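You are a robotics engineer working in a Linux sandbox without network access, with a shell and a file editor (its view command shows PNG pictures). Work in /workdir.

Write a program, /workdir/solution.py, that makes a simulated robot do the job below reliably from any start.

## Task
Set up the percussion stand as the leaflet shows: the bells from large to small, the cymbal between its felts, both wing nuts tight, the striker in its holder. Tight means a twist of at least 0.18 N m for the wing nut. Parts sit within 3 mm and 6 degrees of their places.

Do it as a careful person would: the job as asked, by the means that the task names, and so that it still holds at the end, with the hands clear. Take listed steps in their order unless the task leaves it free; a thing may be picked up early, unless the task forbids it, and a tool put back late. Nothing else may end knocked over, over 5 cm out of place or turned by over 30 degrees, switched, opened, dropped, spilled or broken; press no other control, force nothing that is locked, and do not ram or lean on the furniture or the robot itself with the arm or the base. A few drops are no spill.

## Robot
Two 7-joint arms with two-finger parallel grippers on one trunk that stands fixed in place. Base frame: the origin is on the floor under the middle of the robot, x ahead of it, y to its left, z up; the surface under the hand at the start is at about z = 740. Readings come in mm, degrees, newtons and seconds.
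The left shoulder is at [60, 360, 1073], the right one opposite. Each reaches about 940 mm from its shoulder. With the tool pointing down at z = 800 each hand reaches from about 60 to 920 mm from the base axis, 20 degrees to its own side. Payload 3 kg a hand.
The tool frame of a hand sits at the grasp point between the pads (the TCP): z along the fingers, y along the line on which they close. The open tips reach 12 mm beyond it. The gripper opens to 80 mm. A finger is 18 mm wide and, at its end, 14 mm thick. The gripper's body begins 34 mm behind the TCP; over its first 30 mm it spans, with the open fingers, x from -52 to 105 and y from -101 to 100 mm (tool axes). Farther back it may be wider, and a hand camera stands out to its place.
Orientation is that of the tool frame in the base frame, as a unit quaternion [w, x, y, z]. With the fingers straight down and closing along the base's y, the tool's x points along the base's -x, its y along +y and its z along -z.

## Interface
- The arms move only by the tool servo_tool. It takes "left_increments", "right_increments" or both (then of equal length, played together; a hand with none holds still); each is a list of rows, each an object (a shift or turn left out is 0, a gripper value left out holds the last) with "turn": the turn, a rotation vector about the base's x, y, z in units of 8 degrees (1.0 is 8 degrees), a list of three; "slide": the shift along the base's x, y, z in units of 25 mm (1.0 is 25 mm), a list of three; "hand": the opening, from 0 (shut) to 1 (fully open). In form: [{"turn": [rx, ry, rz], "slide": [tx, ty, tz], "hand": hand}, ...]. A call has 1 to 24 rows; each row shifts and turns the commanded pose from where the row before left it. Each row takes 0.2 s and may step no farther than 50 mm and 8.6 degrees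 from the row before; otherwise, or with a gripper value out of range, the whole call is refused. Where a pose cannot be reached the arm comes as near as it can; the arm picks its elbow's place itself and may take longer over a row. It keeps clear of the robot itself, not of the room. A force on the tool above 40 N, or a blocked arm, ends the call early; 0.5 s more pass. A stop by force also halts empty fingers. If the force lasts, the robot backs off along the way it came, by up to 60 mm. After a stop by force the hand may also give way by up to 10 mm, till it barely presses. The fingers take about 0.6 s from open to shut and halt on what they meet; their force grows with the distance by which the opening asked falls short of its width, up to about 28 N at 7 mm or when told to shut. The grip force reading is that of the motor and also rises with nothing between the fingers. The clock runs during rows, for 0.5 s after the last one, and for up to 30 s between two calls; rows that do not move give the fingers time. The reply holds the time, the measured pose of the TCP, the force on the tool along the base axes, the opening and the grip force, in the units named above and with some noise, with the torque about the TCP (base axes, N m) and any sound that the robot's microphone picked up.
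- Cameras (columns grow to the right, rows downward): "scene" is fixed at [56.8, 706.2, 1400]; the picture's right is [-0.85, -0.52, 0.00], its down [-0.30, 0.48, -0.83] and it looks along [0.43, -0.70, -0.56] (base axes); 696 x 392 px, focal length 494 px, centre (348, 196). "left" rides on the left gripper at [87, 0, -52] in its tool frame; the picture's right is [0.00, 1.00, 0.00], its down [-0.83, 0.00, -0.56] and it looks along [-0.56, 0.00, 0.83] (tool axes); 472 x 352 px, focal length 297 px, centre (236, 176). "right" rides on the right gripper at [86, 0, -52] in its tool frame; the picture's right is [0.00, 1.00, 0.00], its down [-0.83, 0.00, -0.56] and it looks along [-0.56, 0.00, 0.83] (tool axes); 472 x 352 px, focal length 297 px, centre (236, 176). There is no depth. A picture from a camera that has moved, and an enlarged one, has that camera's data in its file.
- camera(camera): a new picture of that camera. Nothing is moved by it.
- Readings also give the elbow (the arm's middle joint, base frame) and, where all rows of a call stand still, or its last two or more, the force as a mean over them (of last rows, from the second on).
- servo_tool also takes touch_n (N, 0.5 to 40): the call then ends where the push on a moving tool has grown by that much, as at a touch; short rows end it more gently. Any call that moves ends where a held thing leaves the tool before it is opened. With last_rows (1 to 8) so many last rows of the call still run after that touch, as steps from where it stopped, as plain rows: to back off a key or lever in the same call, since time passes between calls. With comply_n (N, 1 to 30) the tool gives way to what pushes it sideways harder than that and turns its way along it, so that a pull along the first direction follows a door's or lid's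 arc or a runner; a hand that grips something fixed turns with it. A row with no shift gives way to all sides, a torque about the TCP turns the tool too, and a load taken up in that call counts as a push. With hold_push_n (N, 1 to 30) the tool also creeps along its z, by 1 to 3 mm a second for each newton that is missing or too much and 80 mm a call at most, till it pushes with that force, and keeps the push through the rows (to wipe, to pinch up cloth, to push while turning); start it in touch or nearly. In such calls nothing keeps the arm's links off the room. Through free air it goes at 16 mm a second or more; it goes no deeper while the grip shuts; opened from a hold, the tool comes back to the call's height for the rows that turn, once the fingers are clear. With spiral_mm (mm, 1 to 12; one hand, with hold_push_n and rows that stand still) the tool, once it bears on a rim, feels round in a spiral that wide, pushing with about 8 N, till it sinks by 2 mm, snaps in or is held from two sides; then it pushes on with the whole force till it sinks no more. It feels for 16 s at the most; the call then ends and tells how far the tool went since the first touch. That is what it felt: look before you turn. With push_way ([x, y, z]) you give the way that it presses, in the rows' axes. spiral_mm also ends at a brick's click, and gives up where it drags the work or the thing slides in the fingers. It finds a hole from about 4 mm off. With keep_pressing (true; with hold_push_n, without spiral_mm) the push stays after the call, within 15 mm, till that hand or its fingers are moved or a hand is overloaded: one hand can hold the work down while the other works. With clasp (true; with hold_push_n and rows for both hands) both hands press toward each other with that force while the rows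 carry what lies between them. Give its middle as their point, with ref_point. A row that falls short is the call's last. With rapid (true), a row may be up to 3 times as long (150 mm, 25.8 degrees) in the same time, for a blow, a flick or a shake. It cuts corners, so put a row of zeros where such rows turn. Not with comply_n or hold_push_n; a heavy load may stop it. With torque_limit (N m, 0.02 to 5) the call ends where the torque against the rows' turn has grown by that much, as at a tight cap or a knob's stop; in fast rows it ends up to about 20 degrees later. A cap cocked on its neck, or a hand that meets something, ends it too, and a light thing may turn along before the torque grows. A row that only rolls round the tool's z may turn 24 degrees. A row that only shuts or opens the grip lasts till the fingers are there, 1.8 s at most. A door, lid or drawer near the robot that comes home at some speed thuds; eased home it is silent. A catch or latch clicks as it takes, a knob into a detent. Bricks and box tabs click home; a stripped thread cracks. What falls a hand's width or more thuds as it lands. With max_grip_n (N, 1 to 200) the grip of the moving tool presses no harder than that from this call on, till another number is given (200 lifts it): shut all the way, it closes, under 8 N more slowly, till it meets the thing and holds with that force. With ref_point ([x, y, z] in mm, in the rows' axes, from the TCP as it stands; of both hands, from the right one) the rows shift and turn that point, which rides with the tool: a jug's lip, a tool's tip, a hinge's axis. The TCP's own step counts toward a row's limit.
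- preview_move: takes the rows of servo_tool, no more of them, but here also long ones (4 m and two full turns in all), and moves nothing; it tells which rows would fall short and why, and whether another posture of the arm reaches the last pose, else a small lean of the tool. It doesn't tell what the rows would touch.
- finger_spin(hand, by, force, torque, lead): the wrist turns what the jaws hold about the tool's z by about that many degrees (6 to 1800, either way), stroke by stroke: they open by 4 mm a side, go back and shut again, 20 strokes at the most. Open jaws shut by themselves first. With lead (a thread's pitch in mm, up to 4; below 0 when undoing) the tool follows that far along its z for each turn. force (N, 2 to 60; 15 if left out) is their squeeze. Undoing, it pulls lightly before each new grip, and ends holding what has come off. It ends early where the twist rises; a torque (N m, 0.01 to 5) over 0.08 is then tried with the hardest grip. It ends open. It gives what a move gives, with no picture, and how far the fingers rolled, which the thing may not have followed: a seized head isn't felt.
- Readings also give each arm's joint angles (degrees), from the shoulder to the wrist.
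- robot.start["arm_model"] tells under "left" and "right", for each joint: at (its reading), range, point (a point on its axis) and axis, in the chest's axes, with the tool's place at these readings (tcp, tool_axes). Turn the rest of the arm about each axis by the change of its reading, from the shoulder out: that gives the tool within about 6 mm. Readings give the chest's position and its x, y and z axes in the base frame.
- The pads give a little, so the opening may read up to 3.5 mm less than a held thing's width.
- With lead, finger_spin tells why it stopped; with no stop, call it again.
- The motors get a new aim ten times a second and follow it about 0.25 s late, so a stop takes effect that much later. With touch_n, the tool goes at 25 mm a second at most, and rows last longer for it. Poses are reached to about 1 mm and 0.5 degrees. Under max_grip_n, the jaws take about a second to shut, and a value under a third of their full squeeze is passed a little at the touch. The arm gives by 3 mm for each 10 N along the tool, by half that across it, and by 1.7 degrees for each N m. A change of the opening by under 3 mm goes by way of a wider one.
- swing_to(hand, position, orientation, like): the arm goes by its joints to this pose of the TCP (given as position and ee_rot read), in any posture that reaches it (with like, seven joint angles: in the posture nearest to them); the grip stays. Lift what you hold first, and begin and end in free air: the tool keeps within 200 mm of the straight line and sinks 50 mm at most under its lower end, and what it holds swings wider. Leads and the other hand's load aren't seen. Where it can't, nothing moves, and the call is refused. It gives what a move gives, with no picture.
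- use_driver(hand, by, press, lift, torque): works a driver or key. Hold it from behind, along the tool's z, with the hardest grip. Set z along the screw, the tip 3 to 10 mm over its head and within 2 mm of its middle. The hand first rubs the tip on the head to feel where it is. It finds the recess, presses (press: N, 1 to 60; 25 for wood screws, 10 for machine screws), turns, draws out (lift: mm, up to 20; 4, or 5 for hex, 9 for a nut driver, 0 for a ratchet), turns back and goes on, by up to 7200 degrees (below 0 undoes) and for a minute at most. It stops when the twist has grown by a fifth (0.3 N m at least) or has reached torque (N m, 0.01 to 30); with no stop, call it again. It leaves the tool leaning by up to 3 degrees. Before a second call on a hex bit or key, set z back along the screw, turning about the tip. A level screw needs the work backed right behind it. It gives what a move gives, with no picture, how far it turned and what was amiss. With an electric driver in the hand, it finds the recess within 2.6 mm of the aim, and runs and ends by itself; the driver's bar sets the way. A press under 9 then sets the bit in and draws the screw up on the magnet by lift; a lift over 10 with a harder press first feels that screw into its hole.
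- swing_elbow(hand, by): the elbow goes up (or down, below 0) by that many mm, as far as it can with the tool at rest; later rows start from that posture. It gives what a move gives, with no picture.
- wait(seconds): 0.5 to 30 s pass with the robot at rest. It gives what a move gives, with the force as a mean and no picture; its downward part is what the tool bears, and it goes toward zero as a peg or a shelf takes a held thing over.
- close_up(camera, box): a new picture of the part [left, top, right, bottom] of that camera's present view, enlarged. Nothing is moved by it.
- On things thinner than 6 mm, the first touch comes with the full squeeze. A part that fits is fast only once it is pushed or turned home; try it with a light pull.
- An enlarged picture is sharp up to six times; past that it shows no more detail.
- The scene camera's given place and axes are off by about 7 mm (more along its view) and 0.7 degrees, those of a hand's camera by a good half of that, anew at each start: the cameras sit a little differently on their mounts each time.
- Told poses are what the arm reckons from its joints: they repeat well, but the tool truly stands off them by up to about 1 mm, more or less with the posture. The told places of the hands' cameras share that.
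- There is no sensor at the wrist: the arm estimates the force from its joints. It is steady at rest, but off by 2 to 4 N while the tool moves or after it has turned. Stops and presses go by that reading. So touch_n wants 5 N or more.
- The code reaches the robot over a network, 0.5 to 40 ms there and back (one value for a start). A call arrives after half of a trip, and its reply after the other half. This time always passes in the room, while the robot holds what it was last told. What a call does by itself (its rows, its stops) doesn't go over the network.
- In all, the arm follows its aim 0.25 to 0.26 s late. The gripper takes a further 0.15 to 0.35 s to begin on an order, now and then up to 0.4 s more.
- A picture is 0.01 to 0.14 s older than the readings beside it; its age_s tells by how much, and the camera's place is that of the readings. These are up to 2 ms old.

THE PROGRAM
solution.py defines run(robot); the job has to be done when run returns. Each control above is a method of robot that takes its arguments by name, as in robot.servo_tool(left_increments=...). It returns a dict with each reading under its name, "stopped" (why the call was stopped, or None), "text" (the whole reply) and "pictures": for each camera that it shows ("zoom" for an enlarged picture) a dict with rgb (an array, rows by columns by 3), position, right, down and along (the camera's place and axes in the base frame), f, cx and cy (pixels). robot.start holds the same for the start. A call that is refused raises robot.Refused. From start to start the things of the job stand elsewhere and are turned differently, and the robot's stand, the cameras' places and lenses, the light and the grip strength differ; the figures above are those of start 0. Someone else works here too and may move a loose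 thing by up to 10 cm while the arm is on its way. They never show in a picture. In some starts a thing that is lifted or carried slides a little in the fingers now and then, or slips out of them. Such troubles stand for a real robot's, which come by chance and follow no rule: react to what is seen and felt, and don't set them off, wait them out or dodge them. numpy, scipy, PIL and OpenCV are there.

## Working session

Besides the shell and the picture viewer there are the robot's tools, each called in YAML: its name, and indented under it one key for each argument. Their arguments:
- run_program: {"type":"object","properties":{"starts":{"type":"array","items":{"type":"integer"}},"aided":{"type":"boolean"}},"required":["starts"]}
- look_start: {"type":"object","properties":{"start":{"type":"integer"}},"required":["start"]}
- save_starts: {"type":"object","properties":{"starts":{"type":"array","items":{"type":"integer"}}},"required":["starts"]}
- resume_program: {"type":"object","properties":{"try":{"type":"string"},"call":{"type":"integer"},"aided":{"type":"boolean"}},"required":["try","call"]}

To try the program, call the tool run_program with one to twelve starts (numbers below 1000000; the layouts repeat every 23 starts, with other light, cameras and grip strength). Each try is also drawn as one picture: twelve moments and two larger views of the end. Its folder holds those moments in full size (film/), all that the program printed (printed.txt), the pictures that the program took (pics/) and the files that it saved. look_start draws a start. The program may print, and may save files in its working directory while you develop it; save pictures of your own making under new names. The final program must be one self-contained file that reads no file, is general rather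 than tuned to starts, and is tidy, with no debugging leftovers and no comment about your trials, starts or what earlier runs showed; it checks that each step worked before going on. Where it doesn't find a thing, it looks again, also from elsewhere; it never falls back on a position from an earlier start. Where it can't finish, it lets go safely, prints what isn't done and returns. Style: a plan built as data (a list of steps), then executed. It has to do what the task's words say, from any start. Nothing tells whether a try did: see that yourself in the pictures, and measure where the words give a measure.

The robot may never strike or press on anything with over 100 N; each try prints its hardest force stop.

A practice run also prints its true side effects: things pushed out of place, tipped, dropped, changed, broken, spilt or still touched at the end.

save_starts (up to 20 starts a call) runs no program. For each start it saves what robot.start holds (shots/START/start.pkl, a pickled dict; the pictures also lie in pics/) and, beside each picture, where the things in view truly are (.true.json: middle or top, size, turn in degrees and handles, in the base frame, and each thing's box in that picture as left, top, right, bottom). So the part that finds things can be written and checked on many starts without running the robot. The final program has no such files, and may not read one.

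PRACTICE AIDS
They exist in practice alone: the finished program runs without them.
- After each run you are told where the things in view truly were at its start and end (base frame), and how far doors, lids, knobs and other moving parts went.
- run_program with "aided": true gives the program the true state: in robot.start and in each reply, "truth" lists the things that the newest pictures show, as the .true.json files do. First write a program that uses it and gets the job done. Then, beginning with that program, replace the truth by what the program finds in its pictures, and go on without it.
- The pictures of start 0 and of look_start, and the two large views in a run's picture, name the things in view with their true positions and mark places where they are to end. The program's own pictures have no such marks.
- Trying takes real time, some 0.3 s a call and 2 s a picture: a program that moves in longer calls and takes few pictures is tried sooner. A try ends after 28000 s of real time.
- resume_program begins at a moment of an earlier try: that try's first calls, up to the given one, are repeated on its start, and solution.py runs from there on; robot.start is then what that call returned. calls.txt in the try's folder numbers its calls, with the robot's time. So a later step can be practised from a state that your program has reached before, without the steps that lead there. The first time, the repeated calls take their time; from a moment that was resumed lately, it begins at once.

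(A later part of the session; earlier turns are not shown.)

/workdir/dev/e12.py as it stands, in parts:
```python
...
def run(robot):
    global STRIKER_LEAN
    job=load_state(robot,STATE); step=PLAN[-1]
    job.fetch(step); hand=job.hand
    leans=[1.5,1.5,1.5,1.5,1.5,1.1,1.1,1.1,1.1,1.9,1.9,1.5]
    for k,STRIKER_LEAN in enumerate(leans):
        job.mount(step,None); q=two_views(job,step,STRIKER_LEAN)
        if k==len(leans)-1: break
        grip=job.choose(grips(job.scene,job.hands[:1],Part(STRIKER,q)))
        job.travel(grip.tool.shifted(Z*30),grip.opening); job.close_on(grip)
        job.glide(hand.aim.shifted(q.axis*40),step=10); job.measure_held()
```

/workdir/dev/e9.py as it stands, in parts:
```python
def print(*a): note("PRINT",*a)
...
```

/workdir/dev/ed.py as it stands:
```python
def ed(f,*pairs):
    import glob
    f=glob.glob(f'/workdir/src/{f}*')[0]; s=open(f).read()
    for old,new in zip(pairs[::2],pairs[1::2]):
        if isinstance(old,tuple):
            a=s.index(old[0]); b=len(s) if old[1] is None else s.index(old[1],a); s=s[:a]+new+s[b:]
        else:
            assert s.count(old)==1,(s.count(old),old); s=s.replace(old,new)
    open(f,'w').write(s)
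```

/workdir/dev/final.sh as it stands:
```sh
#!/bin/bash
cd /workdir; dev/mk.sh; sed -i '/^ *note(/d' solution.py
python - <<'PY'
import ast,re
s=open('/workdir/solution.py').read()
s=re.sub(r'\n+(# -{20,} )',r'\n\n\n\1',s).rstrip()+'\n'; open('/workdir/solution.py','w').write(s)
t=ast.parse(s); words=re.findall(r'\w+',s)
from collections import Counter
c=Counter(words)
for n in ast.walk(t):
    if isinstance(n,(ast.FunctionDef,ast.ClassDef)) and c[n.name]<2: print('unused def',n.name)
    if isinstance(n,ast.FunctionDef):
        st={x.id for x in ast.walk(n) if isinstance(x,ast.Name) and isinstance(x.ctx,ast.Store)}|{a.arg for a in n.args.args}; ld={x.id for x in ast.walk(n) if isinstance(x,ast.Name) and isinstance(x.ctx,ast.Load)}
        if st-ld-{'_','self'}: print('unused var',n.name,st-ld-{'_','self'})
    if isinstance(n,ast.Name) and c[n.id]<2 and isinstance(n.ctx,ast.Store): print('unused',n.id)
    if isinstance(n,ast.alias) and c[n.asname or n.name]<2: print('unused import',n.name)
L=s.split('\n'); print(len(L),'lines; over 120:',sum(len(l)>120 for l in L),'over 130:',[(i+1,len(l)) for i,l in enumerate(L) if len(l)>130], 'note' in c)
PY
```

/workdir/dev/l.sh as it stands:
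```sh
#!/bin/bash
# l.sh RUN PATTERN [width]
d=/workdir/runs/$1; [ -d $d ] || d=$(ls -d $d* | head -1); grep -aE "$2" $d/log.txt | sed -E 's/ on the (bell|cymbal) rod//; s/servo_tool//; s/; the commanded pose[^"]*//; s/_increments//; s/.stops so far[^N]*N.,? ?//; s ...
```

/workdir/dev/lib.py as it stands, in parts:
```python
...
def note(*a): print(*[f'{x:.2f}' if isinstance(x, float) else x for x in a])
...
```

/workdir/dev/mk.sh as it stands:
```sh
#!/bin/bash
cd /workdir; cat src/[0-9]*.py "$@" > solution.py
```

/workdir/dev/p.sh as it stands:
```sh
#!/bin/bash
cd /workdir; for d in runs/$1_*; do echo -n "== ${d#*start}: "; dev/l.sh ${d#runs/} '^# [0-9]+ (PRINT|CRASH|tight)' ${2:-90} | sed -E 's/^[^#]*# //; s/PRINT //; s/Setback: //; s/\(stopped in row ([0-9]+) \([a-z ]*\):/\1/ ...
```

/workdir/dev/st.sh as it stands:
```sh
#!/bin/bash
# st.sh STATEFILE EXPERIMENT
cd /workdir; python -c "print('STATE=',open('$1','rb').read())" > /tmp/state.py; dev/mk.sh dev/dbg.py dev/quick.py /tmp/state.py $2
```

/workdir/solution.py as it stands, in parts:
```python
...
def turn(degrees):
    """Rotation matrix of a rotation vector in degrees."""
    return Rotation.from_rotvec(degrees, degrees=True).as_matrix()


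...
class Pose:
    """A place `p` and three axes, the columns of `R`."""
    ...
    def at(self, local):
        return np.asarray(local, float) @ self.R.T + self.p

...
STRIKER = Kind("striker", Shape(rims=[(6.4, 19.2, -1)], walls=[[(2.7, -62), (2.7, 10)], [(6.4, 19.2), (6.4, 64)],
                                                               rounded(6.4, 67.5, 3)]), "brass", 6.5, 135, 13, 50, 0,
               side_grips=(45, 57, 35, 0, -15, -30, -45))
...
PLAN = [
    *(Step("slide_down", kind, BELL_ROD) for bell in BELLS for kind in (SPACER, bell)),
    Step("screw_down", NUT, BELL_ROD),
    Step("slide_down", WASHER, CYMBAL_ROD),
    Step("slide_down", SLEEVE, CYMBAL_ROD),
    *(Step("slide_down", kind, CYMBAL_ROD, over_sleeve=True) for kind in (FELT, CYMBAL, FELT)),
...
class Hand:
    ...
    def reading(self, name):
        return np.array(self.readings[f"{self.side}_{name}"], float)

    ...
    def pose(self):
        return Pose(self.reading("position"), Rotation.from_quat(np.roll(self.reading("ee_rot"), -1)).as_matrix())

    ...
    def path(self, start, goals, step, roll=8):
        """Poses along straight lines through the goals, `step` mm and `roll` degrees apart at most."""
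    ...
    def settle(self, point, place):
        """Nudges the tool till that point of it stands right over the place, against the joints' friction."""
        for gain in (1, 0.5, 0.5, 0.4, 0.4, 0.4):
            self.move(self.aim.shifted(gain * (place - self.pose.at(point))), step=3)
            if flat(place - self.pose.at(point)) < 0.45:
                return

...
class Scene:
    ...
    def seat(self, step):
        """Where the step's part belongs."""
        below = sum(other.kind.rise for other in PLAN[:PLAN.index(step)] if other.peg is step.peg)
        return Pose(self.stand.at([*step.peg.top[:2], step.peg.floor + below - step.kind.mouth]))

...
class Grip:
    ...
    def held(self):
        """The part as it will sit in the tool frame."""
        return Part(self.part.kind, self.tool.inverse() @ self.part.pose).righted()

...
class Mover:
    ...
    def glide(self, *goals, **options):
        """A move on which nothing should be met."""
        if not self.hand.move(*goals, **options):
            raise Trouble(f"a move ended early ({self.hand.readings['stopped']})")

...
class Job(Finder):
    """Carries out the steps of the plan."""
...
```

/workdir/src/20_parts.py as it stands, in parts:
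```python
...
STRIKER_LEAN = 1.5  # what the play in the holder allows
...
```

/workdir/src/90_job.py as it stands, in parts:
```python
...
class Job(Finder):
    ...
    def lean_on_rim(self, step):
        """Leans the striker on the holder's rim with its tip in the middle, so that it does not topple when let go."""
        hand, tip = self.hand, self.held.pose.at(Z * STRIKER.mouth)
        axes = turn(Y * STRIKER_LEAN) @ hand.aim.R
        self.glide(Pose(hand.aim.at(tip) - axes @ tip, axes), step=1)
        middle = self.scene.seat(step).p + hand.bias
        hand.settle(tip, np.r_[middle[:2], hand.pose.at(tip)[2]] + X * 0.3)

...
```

```bash
cd /workdir; python - <<'EOF'
s=open('dev/e12.py').read()
s=s.replace("leans=[1.5,1.5,1.5,1.5,1.5,1.1,1.1,1.1,1.1,1.9,1.9,1.5]","leans=[(0,1.0,1.3),(90,1.3,0.8),(-90,1.3,0.8),(180,1.3,0.6)]*4")
s=s.replace("@quiet","""def lean(self,step):
    a,l,o=STRIKER_LEAN; d=turn(Z*a)@X
    hand, tip = self.hand, self.held.pose.at(Z * STRIKER.mouth)
    axes = turn(np.cross(Z,d) * l) @ hand.aim.R
    self.glide(Pose(hand.aim.at(tip) - axes @ tip, axes), step=1)
    middle = self.scene.seat(step).p + hand.bias
    hand.settle(tip, np.r_[middle[:2], hand.pose.at(tip)[2]] + d * o)
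Job.lean_on_rim=lean
_lg=Job.let_go
def lg(self):
    m=self.hand.pose@self.held.pose; c=self.scene.seat(PLAN[-1]).p+self.hand.bias
    note('REL',m.at(-67.5*Z)-c+67.5*Z,(m.at(50*Z)-c)[:2],self.hand.reading('ft_force')); _lg(self)
Job.let_go=lg
@quiet""")
open('dev/e13.py','w').write(s)
EOF
dev/st.sh runs/025_start26/state843.pk dev/e13.py; python -m py_compile solution.py
```

```text
(no output)
```

resume_program:
  try: "025_start26"
  call: 843

```text
start 26: the program ran to its end; ended at 1720 s after 474 calls; force stops 0; side effects: none; picture: runs/032_start26/film.png
truly, at the start (base frame, mm): bell spacer middle [545.0, 182.0, 758.0], turned -178.0 degrees; cup bell middle [615.0, 385.0, 757.0], turned 90.0 degrees; bell spacer middle [471.0, 385.0, 758.0], turned 38.0 degrees; cup bell middle [520.0, 295.0, 757.0], turned 90.0 degrees; bell spacer middle [477.0, 57.0, 758.0], turned -111.0 degrees; cup bell middle [710.0, 385.0, 757.0], turned 90.0 degrees; bell spacer middle [512.0, 128.0, 758.0], turned 69.0 degrees; cup bell middle [520.0, 385.0, 757.0], turned 90.0 degrees; bell spacer middle [581.0, -186.0, 758.0], turned 114.0 degrees; cup bell middle [610.0, 305.0, 757.0], turned 90.0 degrees; seat washer middle [590.0, -70.0, 754.0], turned 90.0 degrees; cymbal sleeve middle [556.0, 13.0, 760.0], turned 66.0 degrees; cymbal felt middle [499.0, -74.0, 754.0], turned 11.0 degrees; china cymbal middle [710.0, -102.0, 760.0], turned 90.0 degrees; cymbal felt middle [515.0, -140.0, 754.0], turned 90.0 degrees; bell striker middle [764.0, 317.0, 820.0], turned 90.0 degrees
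truly, at the end (base frame, mm): cup bell middle [690.0, 195.0, 776.0], turned 18.0 degrees; cup bell middle [690.0, 194.0, 798.0], turned 116.0 degrees; cup bell middle [690.0, 194.0, 821.0], turned 11.0 degrees; cup bell middle [690.0, 195.0, 843.0], turned 25.0 degrees; cup bell middle [691.0, 194.0, 866.0], turned 89.0 degrees; china cymbal middle [690.0, 69.0, 814.0], turned 97.0 degrees; cymbal felt middle [689.0, 69.0, 831.0], turned 81.0 degrees; bell striker middle [688.0, 251.0, 830.0], turned -58.0 degrees; wing nut middle [690.0, 69.0, 848.0], turned -104.0 degrees; wing nut middle [690.0, 194.0, 886.0], turned -14.0 degrees; percussion stand middle [690.0, 139.0, 818.0], turned -90.0 degrees; work board middle [730.0, 120.0, 761.0], turned -90.0 degrees; band t-shirt middle [596.0, 570.0, 771.0], its own corners (two of the hem, then the upper outer ends) [[696.0, 516.0, 746.0], [595.0, 626.0, 745.0], [597.0, 615.0, 762.0], [631.0, 488.0, 745.0]], the middle of its top edge [526.0, 595.0, 751.0], 21% lying open; shirt basket middle [600.0, 580.0, 770.0], turned -90.0 degrees; folded band t-shirt middle [869.0, 558.0, 771.0], turned -89.0 degrees; percussion leaflet middle [892.0, 60.0, 881.0], turned -90.0 degrees
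```

```bash
cd /workdir; cp final_v2.py solution.py; r=$(ls runs | tail -1); echo $r; dev/l.sh $r '^# [0-9]+ (TWO|CRASH|REL)' 170 | sed -E 's/  */ /g; s/^# [0-9]+ //' | paste - - | head -30
```

```text
032_start26
REL [1.39 0.14 0.88] [2.39 0.45] [0.8 0.6 0.8]	TWO (0,1.0,1.3) [0.72,0.65] mid [ 0.63 -0.14] 0.64 tip [ 0.85 -0.26]
REL [-0.05 0.53 0.93] [-1.36 4.29] [1.8 0. 0.6]	TWO (90,1.3,0.8) [0.7,0.65] mid [0.53 2.31] 2.37 tip [-0.18 -0.41]
REL [ 0.17 -0.76 2.03] [-0.52 -3.62] [0.6 3.2 1.5]	TWO (-90,1.3,0.8) [0.69,0.67] mid [ 0.11 -2.66] 2.66 tip [0.15 0.62]
REL [-0.05 0.09 0.61] [-2.85 -0.23] [ 0.1 -0.8 2. ]	TWO (180,1.3,0.6) [0.7,0.7] mid [-2.84 -0.71] 2.93 tip [ 1.21 -0.09]
REL [1.11 0.06 0.25] [ 3.41 -0.06] [0.5 0.1 1.3]	TWO (0,1.0,1.3) [0.72,0.65] mid [ 1.71 -0.3 ] 1.74 tip [0.2 0.11]
REL [-0.17 0.58 0.67] [0.24 3.58] [-0.1 -0.5 1.9]	TWO (90,1.3,0.8) [0.71,0.65] mid [0.83 2.31] 2.45 tip [-0.11 -0.28]
REL [-0.22 -0.72 0.88] [-0.62 -3.73] [ 1.4 3.3 -0.5]	TWO (-90,1.3,0.8) [0.69,0.66] mid [ 0.12 -2.19] 2.20 tip [0.07 0.18]
REL [-1. 0.11 0.13] [-3.8 -0.19] [2.5 0.9 2. ]	TWO (180,1.3,0.6) [0.71,0.7] mid [-2.36 -0.52] 2.42 tip [0.73 0.14]
REL [1.28 0.05 0.75] [3.51 0.71] [0.2 0. 1. ]	TWO (0,1.0,1.3) [0.72,0.66] mid [1.74 0.25] 1.76 tip [ 0.33 -0.23]
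REL [0.19 0.6 1.17] [0.27 3.75] [0.1 0.6 1.8]	TWO (90,1.3,0.8) [0.7,0.65] mid [2.33 1.43] 2.73 tip [-0.78 -0.24]
REL [-0.41 -0.33 0.79] [-1.11 -3.79] [1.1 1.7 3.1]	TWO (-90,1.3,0.8) [0.71,0.68] mid [ 0.15 -2.81] 2.82 tip [0.16 0.76]
REL [-0.53 0.66 0.72] [-3.91 -0.08] [ 0.7 -0.5 2.2]	TWO (180,1.3,0.6) [0.71,0.69] mid [-2.45 -0.63] 2.53 tip [0.83 0.37]
REL [1.39 0.52 0.36] [ 3.38 -0.17] [-0.4 0. 1.5]	TWO (0,1.0,1.3) [0.71,0.65] mid [ 1.64 -0.62] 1.76 tip [ 0.55 -0.1 ]
REL [-0.02 0.84 0.66] [-0.43 3.18] [ 0.1 -0.8 1.5]	TWO (90,1.3,0.8) [0.71,0.67] mid [-0.67 1.4 ] 1.56 tip [-0.12 -0.09]
REL [ 0.35 -0.38 1.34] [ 0.12 -3.37] [2.2 2.8 1.1]	TWO (-90,1.3,0.8) [0.71,0.67] mid [-0.01 -2.4 ] 2.40 tip [-0.01 0.37]
REL [-0.8 0.16 1.14] [-4. 0.22] [2.1 0.5 2.2]	TWO (180,1.3,0.6) [0.7,0.69] mid [-2.32 -0.18] 2.33 tip [0.66 0.01]
```

```bash
cd /workdir; cat > /tmp/e.py <<'EOF'
import sys; sys.path.insert(0,'/workdir/dev')
from ed import ed
ed('90','''    def lean_on_rim(self, step):
        """Leans the striker on the holder's rim with its tip in the middle, so that it does not topple when let go."""
''','''    def lean_on_wall(self, step):
        """Rests the striker against the holder's wall, so that it does not topple across the hole when let go."""
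''','self.lean_on_rim(step)','self.lean_on_wall(step)','+ X * 0.3)','+ X * (HOLDER_PLAY + 0.5))')
ed('20','STRIKER_LEAN = 1.5  # what the play in the holder allows\n','STRIKER_LEAN = 1\nHOLDER_PLAY = 0.8\n')
EOF
python /tmp/e.py; dev/final.sh; cp solution.py final_v3.py; md5sum solution.py; diff final_v2.py solution.py; python -c "
print([s%23 for s in (7020,8010,9001,10014,11004,12017,13007,14020,15035,16025,17016,18007)])"
```

```text
unused def __matmul__
unused def __str__
1708 lines; over 120: 0 over 130: [] True
1fc9abd29b1766f2f063ef9fa3533f58  solution.py
214a215,216
> STRIKER_LEAN = 1
> HOLDER_PLAY = 0.8
1583a1586,1593
>     def lean_on_wall(self, step):
>         """Rests the striker against the holder's wall, so that it does not topple across the hole when let go."""
>         hand, tip = self.hand, self.held.pose.at(Z * STRIKER.mouth)
>         axes = turn(Y * STRIKER_LEAN) @ hand.aim.R
>         self.glide(Pose(hand.aim.at(tip) - axes @ tip, axes), step=1)
>         middle = self.scene.seat(step).p + hand.bias
>         hand.settle(tip, np.r_[middle[:2], hand.pose.at(tip)[2]] + X * (HOLDER_PLAY + 0.5))
> 
1588c1598
<             self.push_down(self.release_level(step))
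---
>             self.push_down(self.release_level(step) + 3)
1590a1601
>                 self.lean_on_wall(step)
[5, 6, 8, 9, 10, 11, 12, 13, 16, 17, 19, 21]
```

run_program:
  starts: [7020,8010,9001,10014,11004,12017]

```text
start 7020: the program ran to its end; ended at 1339 s after 925 calls; force stops 1, the hardest at 40 N; side effects: none; picture: runs/033_start7020/film.png
truly, at the start (base frame, mm): bell spacer middle [375.0, -184.0, 758.0], turned 68.0 degrees; cup bell middle [465.0, 235.0, 757.0], turned 90.0 degrees; bell spacer middle [409.0, -263.0, 758.0], turned -160.0 degrees; cup bell middle [373.0, 162.0, 757.0], turned -74.0 degrees; bell spacer middle [481.0, -351.0, 750.0], turned -92.0 degrees; cup bell middle [560.0, 235.0, 757.0], turned 90.0 degrees; bell spacer middle [318.0, -75.0, 758.0], turned -61.0 degrees; cup bell middle [370.0, 235.0, 757.0], turned 90.0 degrees; bell spacer middle [373.0, -58.0, 758.0], turned -115.0 degrees; cup bell middle [460.0, 155.0, 757.0], turned 90.0 degrees; seat washer middle [440.0, -220.0, 754.0], turned 90.0 degrees; cymbal sleeve middle [416.0, -33.0, 760.0], turned 86.0 degrees; cymbal felt middle [365.0, -225.0, 754.0], turned 90.0 degrees; china cymbal middle [560.0, -252.0, 760.0], turned 90.0 degrees; cymbal felt middle [365.0, -290.0, 754.0], turned 90.0 degrees; bell striker middle [614.0, 167.0, 820.0], turned 90.0 degrees
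truly, at the end (base frame, mm): bell spacer middle [542.0, 46.0, 817.0], turned 6.0 degrees; cup bell middle [541.0, 46.0, 776.0], turned 33.0 degrees; cup bell middle [542.0, 46.0, 799.0], turned -113.0 degrees; cup bell middle [542.0, 45.0, 821.0], turned 0.0 degrees; cup bell middle [542.0, 46.0, 843.0], turned 41.0 degrees; cup bell middle [542.0, 46.0, 866.0], turned 92.0 degrees; cymbal sleeve middle [542.0, -79.0, 824.0], turned 96.0 degrees; china cymbal middle [542.0, -79.0, 814.0], turned 103.0 degrees; cymbal felt middle [542.0, -79.0, 831.0], turned 70.0 degrees; bell striker middle [544.0, 103.0, 830.0], turned 84.0 degrees; wing nut middle [541.0, -79.0, 848.0], turned 82.0 degrees; wing nut middle [542.0, 46.0, 886.0], turned -4.0 degrees; band t-shirt middle [446.0, 420.0, 771.0], its own corners (two of the hem, then the upper outer ends) [[546.0, 366.0, 746.0], [445.0, 476.0, 745.0], [447.0, 465.0, 762.0], [481.0, 338.0, 745.0]], the middle of its top edge [376.0, 445.0, 751.0], 21% lying open; shirt basket middle [450.0, 430.0, 770.0], turned -90.0 degrees; band t-shirt middle [667.0, -487.0, 770.0], its own corners (two of the hem, then the upper outer ends) [[561.0, -446.0, 743.0], [661.0, -553.0, 741.0], [670.0, -528.0, 741.0], [632.0, -406.0, 741.0]], the middle of its top edge [746.0, -499.0, 744.0], 19% lying open; white fader cap middle [590.0, -702.0, 747.0], turned -115.0 degrees
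Setback: the fingers missed the 48 mm bell.
The stand is set up.

start 8010: the program ran to its end; ended at 1296 s after 892 calls; force stops 0; side effects: none; picture: runs/033_start8010/film.png
truly, at the start (base frame, mm): bell spacer middle [352.0, 205.0, 750.0], turned -168.0 degrees; cup bell middle [515.0, 385.0, 757.0], turned 90.0 degrees; bell spacer middle [657.0, 345.0, 758.0], turned -120.0 degrees; cup bell middle [420.0, 295.0, 757.0], turned 90.0 degrees; bell spacer middle [440.0, 180.0, 758.0], turned -87.0 degrees; cup bell middle [610.0, 385.0, 757.0], turned 90.0 degrees; bell spacer middle [509.0, -14.0, 758.0], turned -98.0 degrees; cup bell middle [420.0, 385.0, 757.0], turned 90.0 degrees; bell spacer middle [386.0, 125.0, 758.0], turned 102.0 degrees; cup bell middle [510.0, 305.0, 757.0], turned 90.0 degrees; seat washer middle [490.0, -70.0, 754.0], turned 90.0 degrees; cymbal sleeve middle [459.0, 24.0, 760.0], turned 120.0 degrees; cymbal felt middle [401.0, -59.0, 754.0], turned -129.0 degrees; china cymbal middle [610.0, -102.0, 760.0], turned 90.0 degrees; cymbal felt middle [415.0, -140.0, 754.0], turned 90.0 degrees; bell striker middle [664.0, 317.0, 820.0], turned 90.0 degrees
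truly, at the end (base frame, mm): bell spacer middle [590.0, 195.0, 862.0], turned -176.0 degrees; cup bell middle [590.0, 194.0, 776.0], turned 3.0 degrees; bell spacer middle [590.0, 194.0, 795.0], turned 157.0 degrees; cup bell middle [590.0, 195.0, 798.0], turned 101.0 degrees; bell spacer middle [590.0, 195.0, 773.0], turned -87.0 degrees; cup bell middle [590.0, 195.0, 821.0], turned -10.0 degrees; bell spacer middle [590.0, 194.0, 840.0], turned -72.0 degrees; cup bell middle [590.0, 195.0, 843.0], turned 16.0 degrees; bell spacer middle [589.0, 195.0, 817.0], turned 101.0 degrees; cup bell middle [591.0, 194.0, 866.0], turned 73.0 degrees; cymbal sleeve middle [589.0, 70.0, 824.0], turned 120.0 degrees; cymbal felt middle [590.0, 70.0, 818.0], turned -139.0 degrees; china cymbal middle [589.0, 70.0, 814.0], turned 74.0 degrees; cymbal felt middle [590.0, 70.0, 832.0], turned 75.0 degrees; bell striker middle [592.0, 251.0, 830.0], turned 90.0 degrees; wing nut middle [589.0, 70.0, 848.0], turned -142.0 degrees
The stand is set up.

start 9001: the program ran to its end; ended at 1536 s after 1011 calls; force stops 0; side effects: none; picture: runs/033_start9001/film.png
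truly, at the start (base frame, mm): bell spacer middle [528.0, -15.0, 758.0], turned -170.0 degrees; cup bell middle [665.0, 235.0, 757.0], turned 90.0 degrees; bell spacer middle [608.0, 26.0, 758.0], turned 36.0 degrees; cup bell middle [570.0, 145.0, 757.0], turned 90.0 degrees; bell spacer middle [639.0, -285.0, 758.0], turned -131.0 degrees; cup bell middle [760.0, 235.0, 757.0], turned 90.0 degrees; bell spacer middle [814.0, 20.0, 758.0], turned -9.0 degrees; cup bell middle [567.0, 213.0, 757.0], turned 73.0 degrees; bell spacer middle [637.0, -29.0, 758.0], turned 119.0 degrees; cup bell middle [660.0, 155.0, 757.0], turned 90.0 degrees; seat washer middle [640.0, -220.0, 754.0], turned 90.0 degrees; cymbal sleeve middle [601.0, -233.0, 760.0], turned -23.0 degrees; cymbal felt middle [565.0, -225.0, 754.0], turned 90.0 degrees; china cymbal middle [760.0, -252.0, 760.0], turned 90.0 degrees; cymbal felt middle [549.0, -305.0, 754.0], turned 125.0 degrees; bell striker middle [814.0, 167.0, 820.0], turned 90.0 degrees
truly, at the end (base frame, mm): bell spacer middle [740.0, 46.0, 840.0], turned -177.0 degrees; cup bell middle [740.0, 46.0, 776.0], turned 4.0 degrees; cup bell middle [740.0, 45.0, 798.0], turned 118.0 degrees; cup bell middle [740.0, 45.0, 821.0], turned -4.0 degrees; cup bell middle [740.0, 45.0, 843.0], turned 3.0 degrees; cup bell middle [740.0, 45.0, 866.0], turned 123.0 degrees; china cymbal middle [740.0, -79.0, 814.0], turned 100.0 degrees; cymbal felt middle [739.0, -79.0, 831.0], turned 123.0 degrees; bell striker middle [742.0, 102.0, 830.0], turned 80.0 degrees; wing nut middle [740.0, -80.0, 848.0], turned -42.0 degrees; wing nut middle [740.0, 45.0, 886.0], turned 151.0 degrees; band t-shirt middle [646.0, 420.0, 771.0], its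 own corners (two of the hem, then the upper outer ends) [[746.0, 366.0, 746.0], [645.0, 476.0, 745.0], [647.0, 465.0, 762.0], [681.0, 338.0, 745.0]], the middle of its top edge [576.0, 445.0, 751.0], 21% lying open; shirt basket middle [650.0, 430.0, 770.0], turned -90.0 degrees
Setback: the spacer has left the fingers.
The stand is set up.

start 10014: the program ran to its end; ended at 1332 s after 905 calls; force stops 0; side effects: none; picture: runs/033_start10014/film.png
truly, at the start (base frame, mm): bell spacer middle [480.0, 133.0, 758.0], turned 0.0 degrees; cup bell middle [608.0, 299.0, 757.0], turned -150.0 degrees; bell spacer middle [766.0, -28.0, 758.0], turned 90.0 degrees; cup bell middle [520.0, 195.0, 757.0], turned 90.0 degrees; bell spacer middle [479.0, 36.0, 758.0], turned -136.0 degrees; cup bell middle [710.0, 285.0, 757.0], turned 90.0 degrees; bell spacer middle [558.0, -46.0, 758.0], turned -6.0 degrees; cup bell middle [520.0, 285.0, 757.0], turned 90.0 degrees; bell spacer middle [770.0, -73.0, 758.0], turned 158.0 degrees; cup bell middle [610.0, 205.0, 757.0], turned 90.0 degrees; seat washer middle [590.0, -170.0, 754.0], turned 90.0 degrees; cymbal sleeve middle [599.0, -230.0, 760.0], turned 88.0 degrees; cymbal felt middle [515.0, -175.0, 754.0], turned 90.0 degrees; china cymbal middle [710.0, -202.0, 760.0], turned 90.0 degrees; cymbal felt middle [515.0, -240.0, 754.0], turned 90.0 degrees; bell striker middle [764.0, 217.0, 820.0], turned 90.0 degrees
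truly, at the end (base frame, mm): bell spacer middle [691.0, 94.0, 840.0], turned -3.0 degrees; cup bell middle [690.0, 94.0, 776.0], turned 124.0 degrees; bell spacer middle [691.0, 94.0, 773.0], turned 94.0 degrees; cup bell middle [690.0, 94.0, 798.0], turned 71.0 degrees; bell spacer middle [690.0, 94.0, 862.0], turned -125.0 degrees; cup bell middle [691.0, 94.0, 821.0], turned -5.0 degrees; bell spacer middle [690.0, 94.0, 817.0], turned -11.0 degrees; cup bell middle [691.0, 94.0, 843.0], turned 10.0 degrees; bell spacer middle [690.0, 94.0, 795.0], turned 170.0 degrees; cup bell middle [691.0, 94.0, 866.0], turned 79.0 degrees; seat washer middle [690.0, -31.0, 810.0], turned 83.0 degrees; china cymbal middle [690.0, -31.0, 814.0], turned 102.0 degrees; cymbal felt middle [689.0, -30.0, 831.0], turned 95.0 degrees; bell striker middle [692.0, 150.0, 831.0], turned 80.0 degrees; wing nut middle [689.0, -31.0, 848.0], turned -72.0 degrees; wing nut middle [690.0, 94.0, 886.0], turned 148.0 degrees
The stand is set up.

start 11004: the program ran to its end; ended at 775 s after 597 calls; force stops 0; side effects: none; picture: runs/033_start11004/film.png
truly, at the start (base frame, mm): bell spacer middle [573.0, 26.0, 758.0], turned -176.0 degrees; cup bell middle [615.0, 285.0, 757.0], turned 90.0 degrees; bell spacer middle [452.0, 333.0, 750.0], turned 7.0 degrees; cup bell middle [520.0, 195.0, 757.0], turned 90.0 degrees; bell spacer middle [769.0, -59.0, 758.0], turned -20.0 degrees; cup bell middle [710.0, 285.0, 757.0], turned 90.0 degrees; bell spacer middle [612.0, 14.0, 758.0], turned 155.0 degrees; cup bell middle [520.0, 285.0, 757.0], turned 90.0 degrees; bell spacer middle [453.0, 249.0, 747.0], turned -82.0 degrees; cup bell middle [610.0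, 205.0, 757.0], turned 90.0 degrees; seat washer middle [590.0, -170.0, 754.0], turned 90.0 degrees; cymbal sleeve middle [481.0, -63.0, 760.0], turned -152.0 degrees; cymbal felt middle [515.0, -175.0, 754.0], turned 90.0 degrees; china cymbal middle [710.0, -202.0, 760.0], turned 90.0 degrees; cymbal felt middle [515.0, -240.0, 754.0], turned 90.0 degrees; bell striker middle [764.0, 217.0, 820.0], turned 90.0 degrees
truly, at the end (base frame, mm): cup bell middle [690.0, 95.0, 776.0], turned 5.0 degrees; cup bell middle [691.0, 95.0, 799.0], turned 105.0 degrees; cup bell middle [690.0, 94.0, 821.0], turned 0.0 degrees; cup bell middle [690.0, 95.0, 844.0], turned 15.0 degrees; bell spacer middle [453.0, 249.0, 747.0], turned -82.0 degrees; cup bell middle [610.0, 205.0, 757.0], turned 90.0 degrees; seat washer middle [590.0, -170.0, 754.0], turned 90.0 degrees; cymbal sleeve middle [481.0, -63.0, 760.0], turned -152.0 degrees; cymbal felt middle [515.0, -175.0, 754.0], turned 90.0 degrees; china cymbal middle [710.0, -202.0, 760.0], turned 90.0 degrees; cymbal felt middle [515.0, -240.0, 754.0], turned 90.0 degrees; bell striker middle [764.0, 217.0, 820.0], turned 90.0 degrees; wing nut middle [579.0, 124.0, 759.0], turned -108.0 degrees; wing nut middle [596.0, -82.0, 759.0], turned -5.0 degrees; band t-shirt middle [596.0, 469.0, 771.0], its own corners (two of the hem, then the upper outer ends) [[696.0, 415.0, 746.0], [595.0, 526.0, 745.0], [597.0, 515.0, 762.0], [632.0, 388.0, 745.0]], the middle of its top edge [526.0, 495.0, 751.0], 21% lying open; shirt basket middle [600.0, 480.0, 770.0], turned -90.0 degrees
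Setback: the spacer is no longer where it was.
Setback: no hand gets at the spacer.
Setback: no hand gets at the spacer.
Setback: no hand gets at the spacer.
Setback: no hand gets at the spacer.
Setback: no hand gets at the spacer.
Setback: no hand gets at the spacer.
Stopped: it failed again and again.
Not done: spacer on the bell rod; 38 mm bell on the bell rod; wing nut on the bell rod; seat washer on the cymbal rod; sleeve on the cymbal rod; felt on the cymbal rod; cymbal on the cymbal rod; felt on the cymbal rod; wing nut on the cymbal rod; striker on the holder

start 12017: the program ran to its end; ended at 1349 s after 897 calls; force stops 0; side effects: none; picture: runs/033_start12017/film.png
truly, at the start (base frame, mm): bell spacer middle [472.0, 54.0, 758.0], turned 57.0 degrees; cup bell middle [565.0, 285.0, 757.0], turned 90.0 degrees; bell spacer middle [403.0, -37.0, 750.0], turned -2.0 degrees; cup bell middle [470.0, 195.0, 757.0], turned 90.0 degrees; bell spacer middle [419.0, 60.0, 758.0], turned 24.0 degrees; cup bell middle [660.0, 285.0, 757.0], turned 90.0 degrees; bell spacer middle [403.0, -96.0, 747.0], turned -67.0 degrees; cup bell middle [460.0, 293.0, 757.0], turned 28.0 degrees; bell spacer middle [631.0, 191.0, 758.0], turned 174.0 degrees; cup bell middle [560.0, 205.0, 757.0], turned 90.0 degrees; seat washer middle [540.0, -170.0, 754.0], turned 90.0 degrees; cymbal sleeve middle [572.0, 55.0, 760.0], turned 161.0 degrees; cymbal felt middle [465.0, -175.0, 754.0], turned 90.0 degrees; china cymbal middle [660.0, -202.0, 760.0], turned 90.0 degrees; cymbal felt middle [449.0, -240.0, 754.0], turned 32.0 degrees; bell striker middle [714.0, 217.0, 820.0], turned 90.0 degrees
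truly, at the end (base frame, mm): bell spacer middle [642.0, 96.0, 795.0], turned 58.0 degrees; cup bell middle [642.0, 96.0, 776.0], turned 3.0 degrees; bell spacer middle [641.0, 96.0, 840.0], turned 3.0 degrees; cup bell middle [642.0, 96.0, 798.0], turned 82.0 degrees; bell spacer middle [642.0, 96.0, 817.0], turned 26.0 degrees; cup bell middle [642.0, 96.0, 821.0], turned -4.0 degrees; bell spacer middle [641.0, 96.0, 862.0], turned 31.0 degrees; cup bell middle [642.0, 96.0, 843.0], turned -42.0 degrees; bell spacer middle [642.0, 97.0, 773.0], turned -94.0 degrees; cup bell middle [642.0, 96.0, 866.0], turned 94.0 degrees; cymbal sleeve middle [641.0, -29.0, 824.0], turned -173.0 degrees; china cymbal middle [641.0, -30.0, 814.0], turned 103.0 degrees; cymbal felt middle [641.0, -29.0, 831.0], turned 35.0 degrees; bell striker middle [644.0, 153.0, 830.0], turned 80.0 degrees; wing nut middle [640.0, -29.0, 848.0], turned 33.0 degrees; wing nut middle [641.0, 96.0, 886.0], turned 178.0 degrees
The stand is set up.
```

```bash
cd /workdir; ls; ls src dev; cat runs/033_start11004/printed.txt; cat dev/dry.py; cat dev/mk.sh dev/final.sh
```

```text
__pycache__
dev
final_v1.py
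final_v2.py
final_v3.py
pics
runs
shots
solution.py
src
src_old1
start0
dev:
ba.py
base.py
dbg.py
drop.py
dry.py
e1.py
e10.py
e11.py
e12.py
e13.py
e2.py
e3.py
e4.py
e5.py
e6.py
e7.py
e8.py
e9.py
ed.py
fd.py
final.sh
fs.py
full.py
g1.py
g2.py
g3.py
g4.py
js.py
l.sh
lib.py
mk.sh
mont.py
p.sh
quick.py
s0.pk
st.sh
sts.py
t1.py
t10.py
t11.py
t12.py
t2.py
t3.py
t4.py
t5.py
t6.py
t7.py
t8.py
t9.py
tq.py
tri.py
v.py
vv.py

src:
00_head.py
10_geometry.py
20_parts.py
30_vision.py
40_hand.py
50_scene.py
60_plan.py
70_mover.py
80_finder.py
90_job.py
Setback: the spacer is no longer where it was.
Setback: no hand gets at the spacer.
Setback: no hand gets at the spacer.
Setback: no hand gets at the spacer.
Setback: no hand gets at the spacer.
Setback: no hand gets at the spacer.
Setback: no hand gets at the spacer.
Stopped: it failed again and again.
Not done: spacer on the bell rod; 38 mm bell on the bell rod; wing nut on the bell rod; seat washer on the cymbal rod; sleeve on the cymbal rod; felt on the cymbal rod; cymbal on the cymbal rod; felt on the cymbal rod; wing nut on the cymbal rod; striker on the holder
"""Dry run of the flow with ideal kinematics and no vision."""
from lib import *
import lib
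VERB=len(sys.argv)>2; EV=[]
def nt(*a):
    if a[0] in('SETBACK','set down'): EV.append(f'{a[0]} {a[1]}'+(f' p{a[3]:.0f} z{a[4][2]:.1f}' if len(a)>2 else ''))
    if a[0]=='take': EV.append(a[2][0].upper()+(f'{a[5]:.0f}' if a[5]>4 else '')+('t' if a[1]=='wing nut' and a[6]>40 else ''))
    if VERB and a[0] in('take','set down','STEP'): print(*a)
lib.note=nt
class Fake:
    class Refused(Exception): pass
    def __init__(s,n):
        s.start=pickle.load(open(f'../shots/{n}/start.pkl','rb')); s.r={k:v for k,v in s.start.items() if k!='pictures'}; s.n=0; s.t=0; s.k=0; s.minc=99
    def camera(s,camera): return s.start
    def wait(s,seconds): s.t+=seconds; return dict(s.r,stopped=None)
    def swing_to(s,**k): return dict(s.r,stopped=None)
    def go(s,side,rows):
        p=np.array(s.r[side+'_position']); R=Rotation.from_quat(np.roll(s.r[side+'_ee_rot'],-1)).as_matrix()
        for r in rows: p=p+25*np.array(r['slide']); R=turn(8*np.array(r['turn']))@R; yield Pose(p,R)
    def preview_move(s,**k):
        (key,rows),=k.items(); side=key[:-11]; h=getattr(s.job,side); assert len(rows)<=24
        return {'text':'' if all(200<h.stretch(q)[0]<716 and abs(h.stretch(q)[1])<162 for q in s.go(side,rows)) else 'fall short'}
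    def servo_tool(s,**k):
        key=[a for a in k if 'incr' in a][0]; side=key[:-11]; rows=k[key]; s.n+=1; s.t+=.2*len(rows)+.5; h=getattr(s.job,side); st=None
        for r in rows:
            assert np.linalg.norm(r['slide'])<=2 and np.linalg.norm(r['turn'])<=8.6/8
            if 'hand' in r: s.r[side+'_opening']=r['hand']*80 or s.width
        for q in s.go(side,rows):
            sp,ro=h.stretch(q)
            if sp>716 or sp<200 or abs(ro)>162: EV.append('SHORT'); VERB and print('SHORT',side,q.p,sp,ro)
        s.r[side+'_position']=q.p; s.r[side+'_ee_rot']=np.roll(Rotation.from_matrix(q.R).as_quat(),1); s.r[side+'_wrist_torque']=[0,0,0]
        if 'torque_limit' in k:
            s.k+=1; s.width=16
            if s.k%3==0: st='torque'; s.r[side+'_wrist_torque']=[0,0,.8]
        return dict(s.r,stopped=st)
class Dry(Job):
    def locate_stand(s):
        s.scene=Scene(Pose(s.o+[540,40,748]))
        EV.append('find'+''.join(str(int(s.overlook([s.left],np.array([x,y,778])))) for x,y in SEARCH_VIEWS[:1]))
        for hand,at in((s.left,HOLDER_AT),(s.right,POST_AT)):
            place=s.scene.stand.at(at); n=0; s.use(hand)
            for yaw,pitch,(right,down) in CALIBRATION_VIEWS:
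                tool=s.viewpoint(hand,place,140,tool_axes((yaw+10)*hand.sign+heading(place-hand.shoulder),pitch),(right*hand.sign,down))
                if tool: n+=1; s.travel(tool)
            EV.append(f'cal{n}')
    def survey(s,kinds):
        EV.append('sv'+''.join(str(int(s.overlook(sorted(s.hands,key=lambda h:-h.sign*y),s.scene.stand.at([x,y,0]),yaw))) for x,y,yaw in SURVEY_VIEWS))
        s.scene.loose=s.parts
    def recheck(s,part,within): return 0*X
    def sight_guide(s,step): pass
    def measure_held(s): pass
    def close_on(s,grip): s.robot.width=grip.held.width-1; Job.close_on(s,grip)
    def find_on_peg(s,step): s.look_closely(s.scene.seat(step).p,s.hand.yaw(s.hand.aim)); return Part(step.kind,s.scene.seat(step))
def build(n):
    T={}
    for f in glob.glob(f'../shots/{n}/pics/*.true.json'):
        for t in json.load(open(f))['things']:
            if 'centre' in t: T[t['name'],tuple(t['centre'])]=t
    rb=Fake(n); job=rb.job=Dry(rb); job.parts=[]; rng=np.random.default_rng(n); EV.clear(); t0=time.time()
    for t in T.values():
        k={'bell spacer':SPACER,'seat washer':WASHER,'cymbal sleeve':SLEEVE,'cymbal felt':FELT,'china cymbal':CYMBAL,'bell striker':STRIKER}.get(t['name'])
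        if t['name']=='cup bell': k=min(BELLS,key=lambda b:abs(b.grip_width-max(t['size'])))
        if k: job.parts.append(Part(k,Pose(t['centre'],turn(Z*(t['yaw']+90))@turn(Y*90) if t.get('tilt',0)>45 else np.eye(3))))
        if k is STRIKER: job.o=np.array(t['centre'])*[1,1,0]-[614,217,0]
    for y0,y1 in((80,150),(-80,20)):
        while True:
            p=job.o+[rng.uniform(425,465),rng.uniform(y0,y1),754.5]
            if min(q.distance(p) for q in job.parts)>32: break
        job.parts.append(Part(NUT,Pose(p,turn(Z*rng.uniform(0,180)))))
    return rb,job
for n in eval(sys.argv[1]) if __name__=='__main__' else ():
    rb,job=build(n); t0=time.time()
    cnt=len(job.parts)
    try:
        job.prepare(); EV.append('|')
        for step in PLAN: job.carry_out(step)
        job.withdraw()
    except Trouble as e: EV.append(f'STOP {e}')
    print(n,cnt,f'{time.time()-t0:.0f}s',f'{rb.t:.0f}',' '.join(k for k,_ in itertools.groupby(EV,key=lambda e:e[:5] if e[:5]=='SHORT' else e))[:400],flush=True)
#!/bin/bash
cd /workdir; cat src/[0-9]*.py "$@" > solution.py
#!/bin/bash
cd /workdir; dev/mk.sh; sed -i '/^ *note(/d' solution.py
python - <<'PY'
import ast,re
s=open('/workdir/solution.py').read()
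s=re.sub(r'\n+(# -{20,} )',r'\n\n\n\1',s).rstrip()+'\n'; open('/workdir/solution.py','w').write(s)
t=ast.parse(s); words=re.findall(r'\w+',s)
from collections import Counter
c=Counter(words)
for n in ast.walk(t):
    if isinstance(n,(ast.FunctionDef,ast.ClassDef)) and c[n.name]<2: print('unused def',n.name)
    if isinstance(n,ast.FunctionDef):
        st={x.id for x in ast.walk(n) if isinstance(x,ast.Name) and isinstance(x.ctx,ast.Store)}|{a.arg for a in n.args.args}; ld={x.id for x in ast.walk(n) if isinstance(x,ast.Name) and isinstance(x.ctx,ast.Load)}
        if st-ld-{'_','self'}: print('unused var',n.name,st-ld-{'_','self'})
    if isinstance(n,ast.Name) and c[n.id]<2 and isinstance(n.ctx,ast.Store): print('unused',n.id)
    if isinstance(n,ast.alias) and c[n.asname or n.name]<2: print('unused import',n.name)
L=s.split('\n'); print(len(L),'lines; over 120:',sum(len(l)>120 for l in L),'over 130:',[(i+1,len(l)) for i,l in enumerate(L) if len(l)>130], 'note' in c)
PY
```

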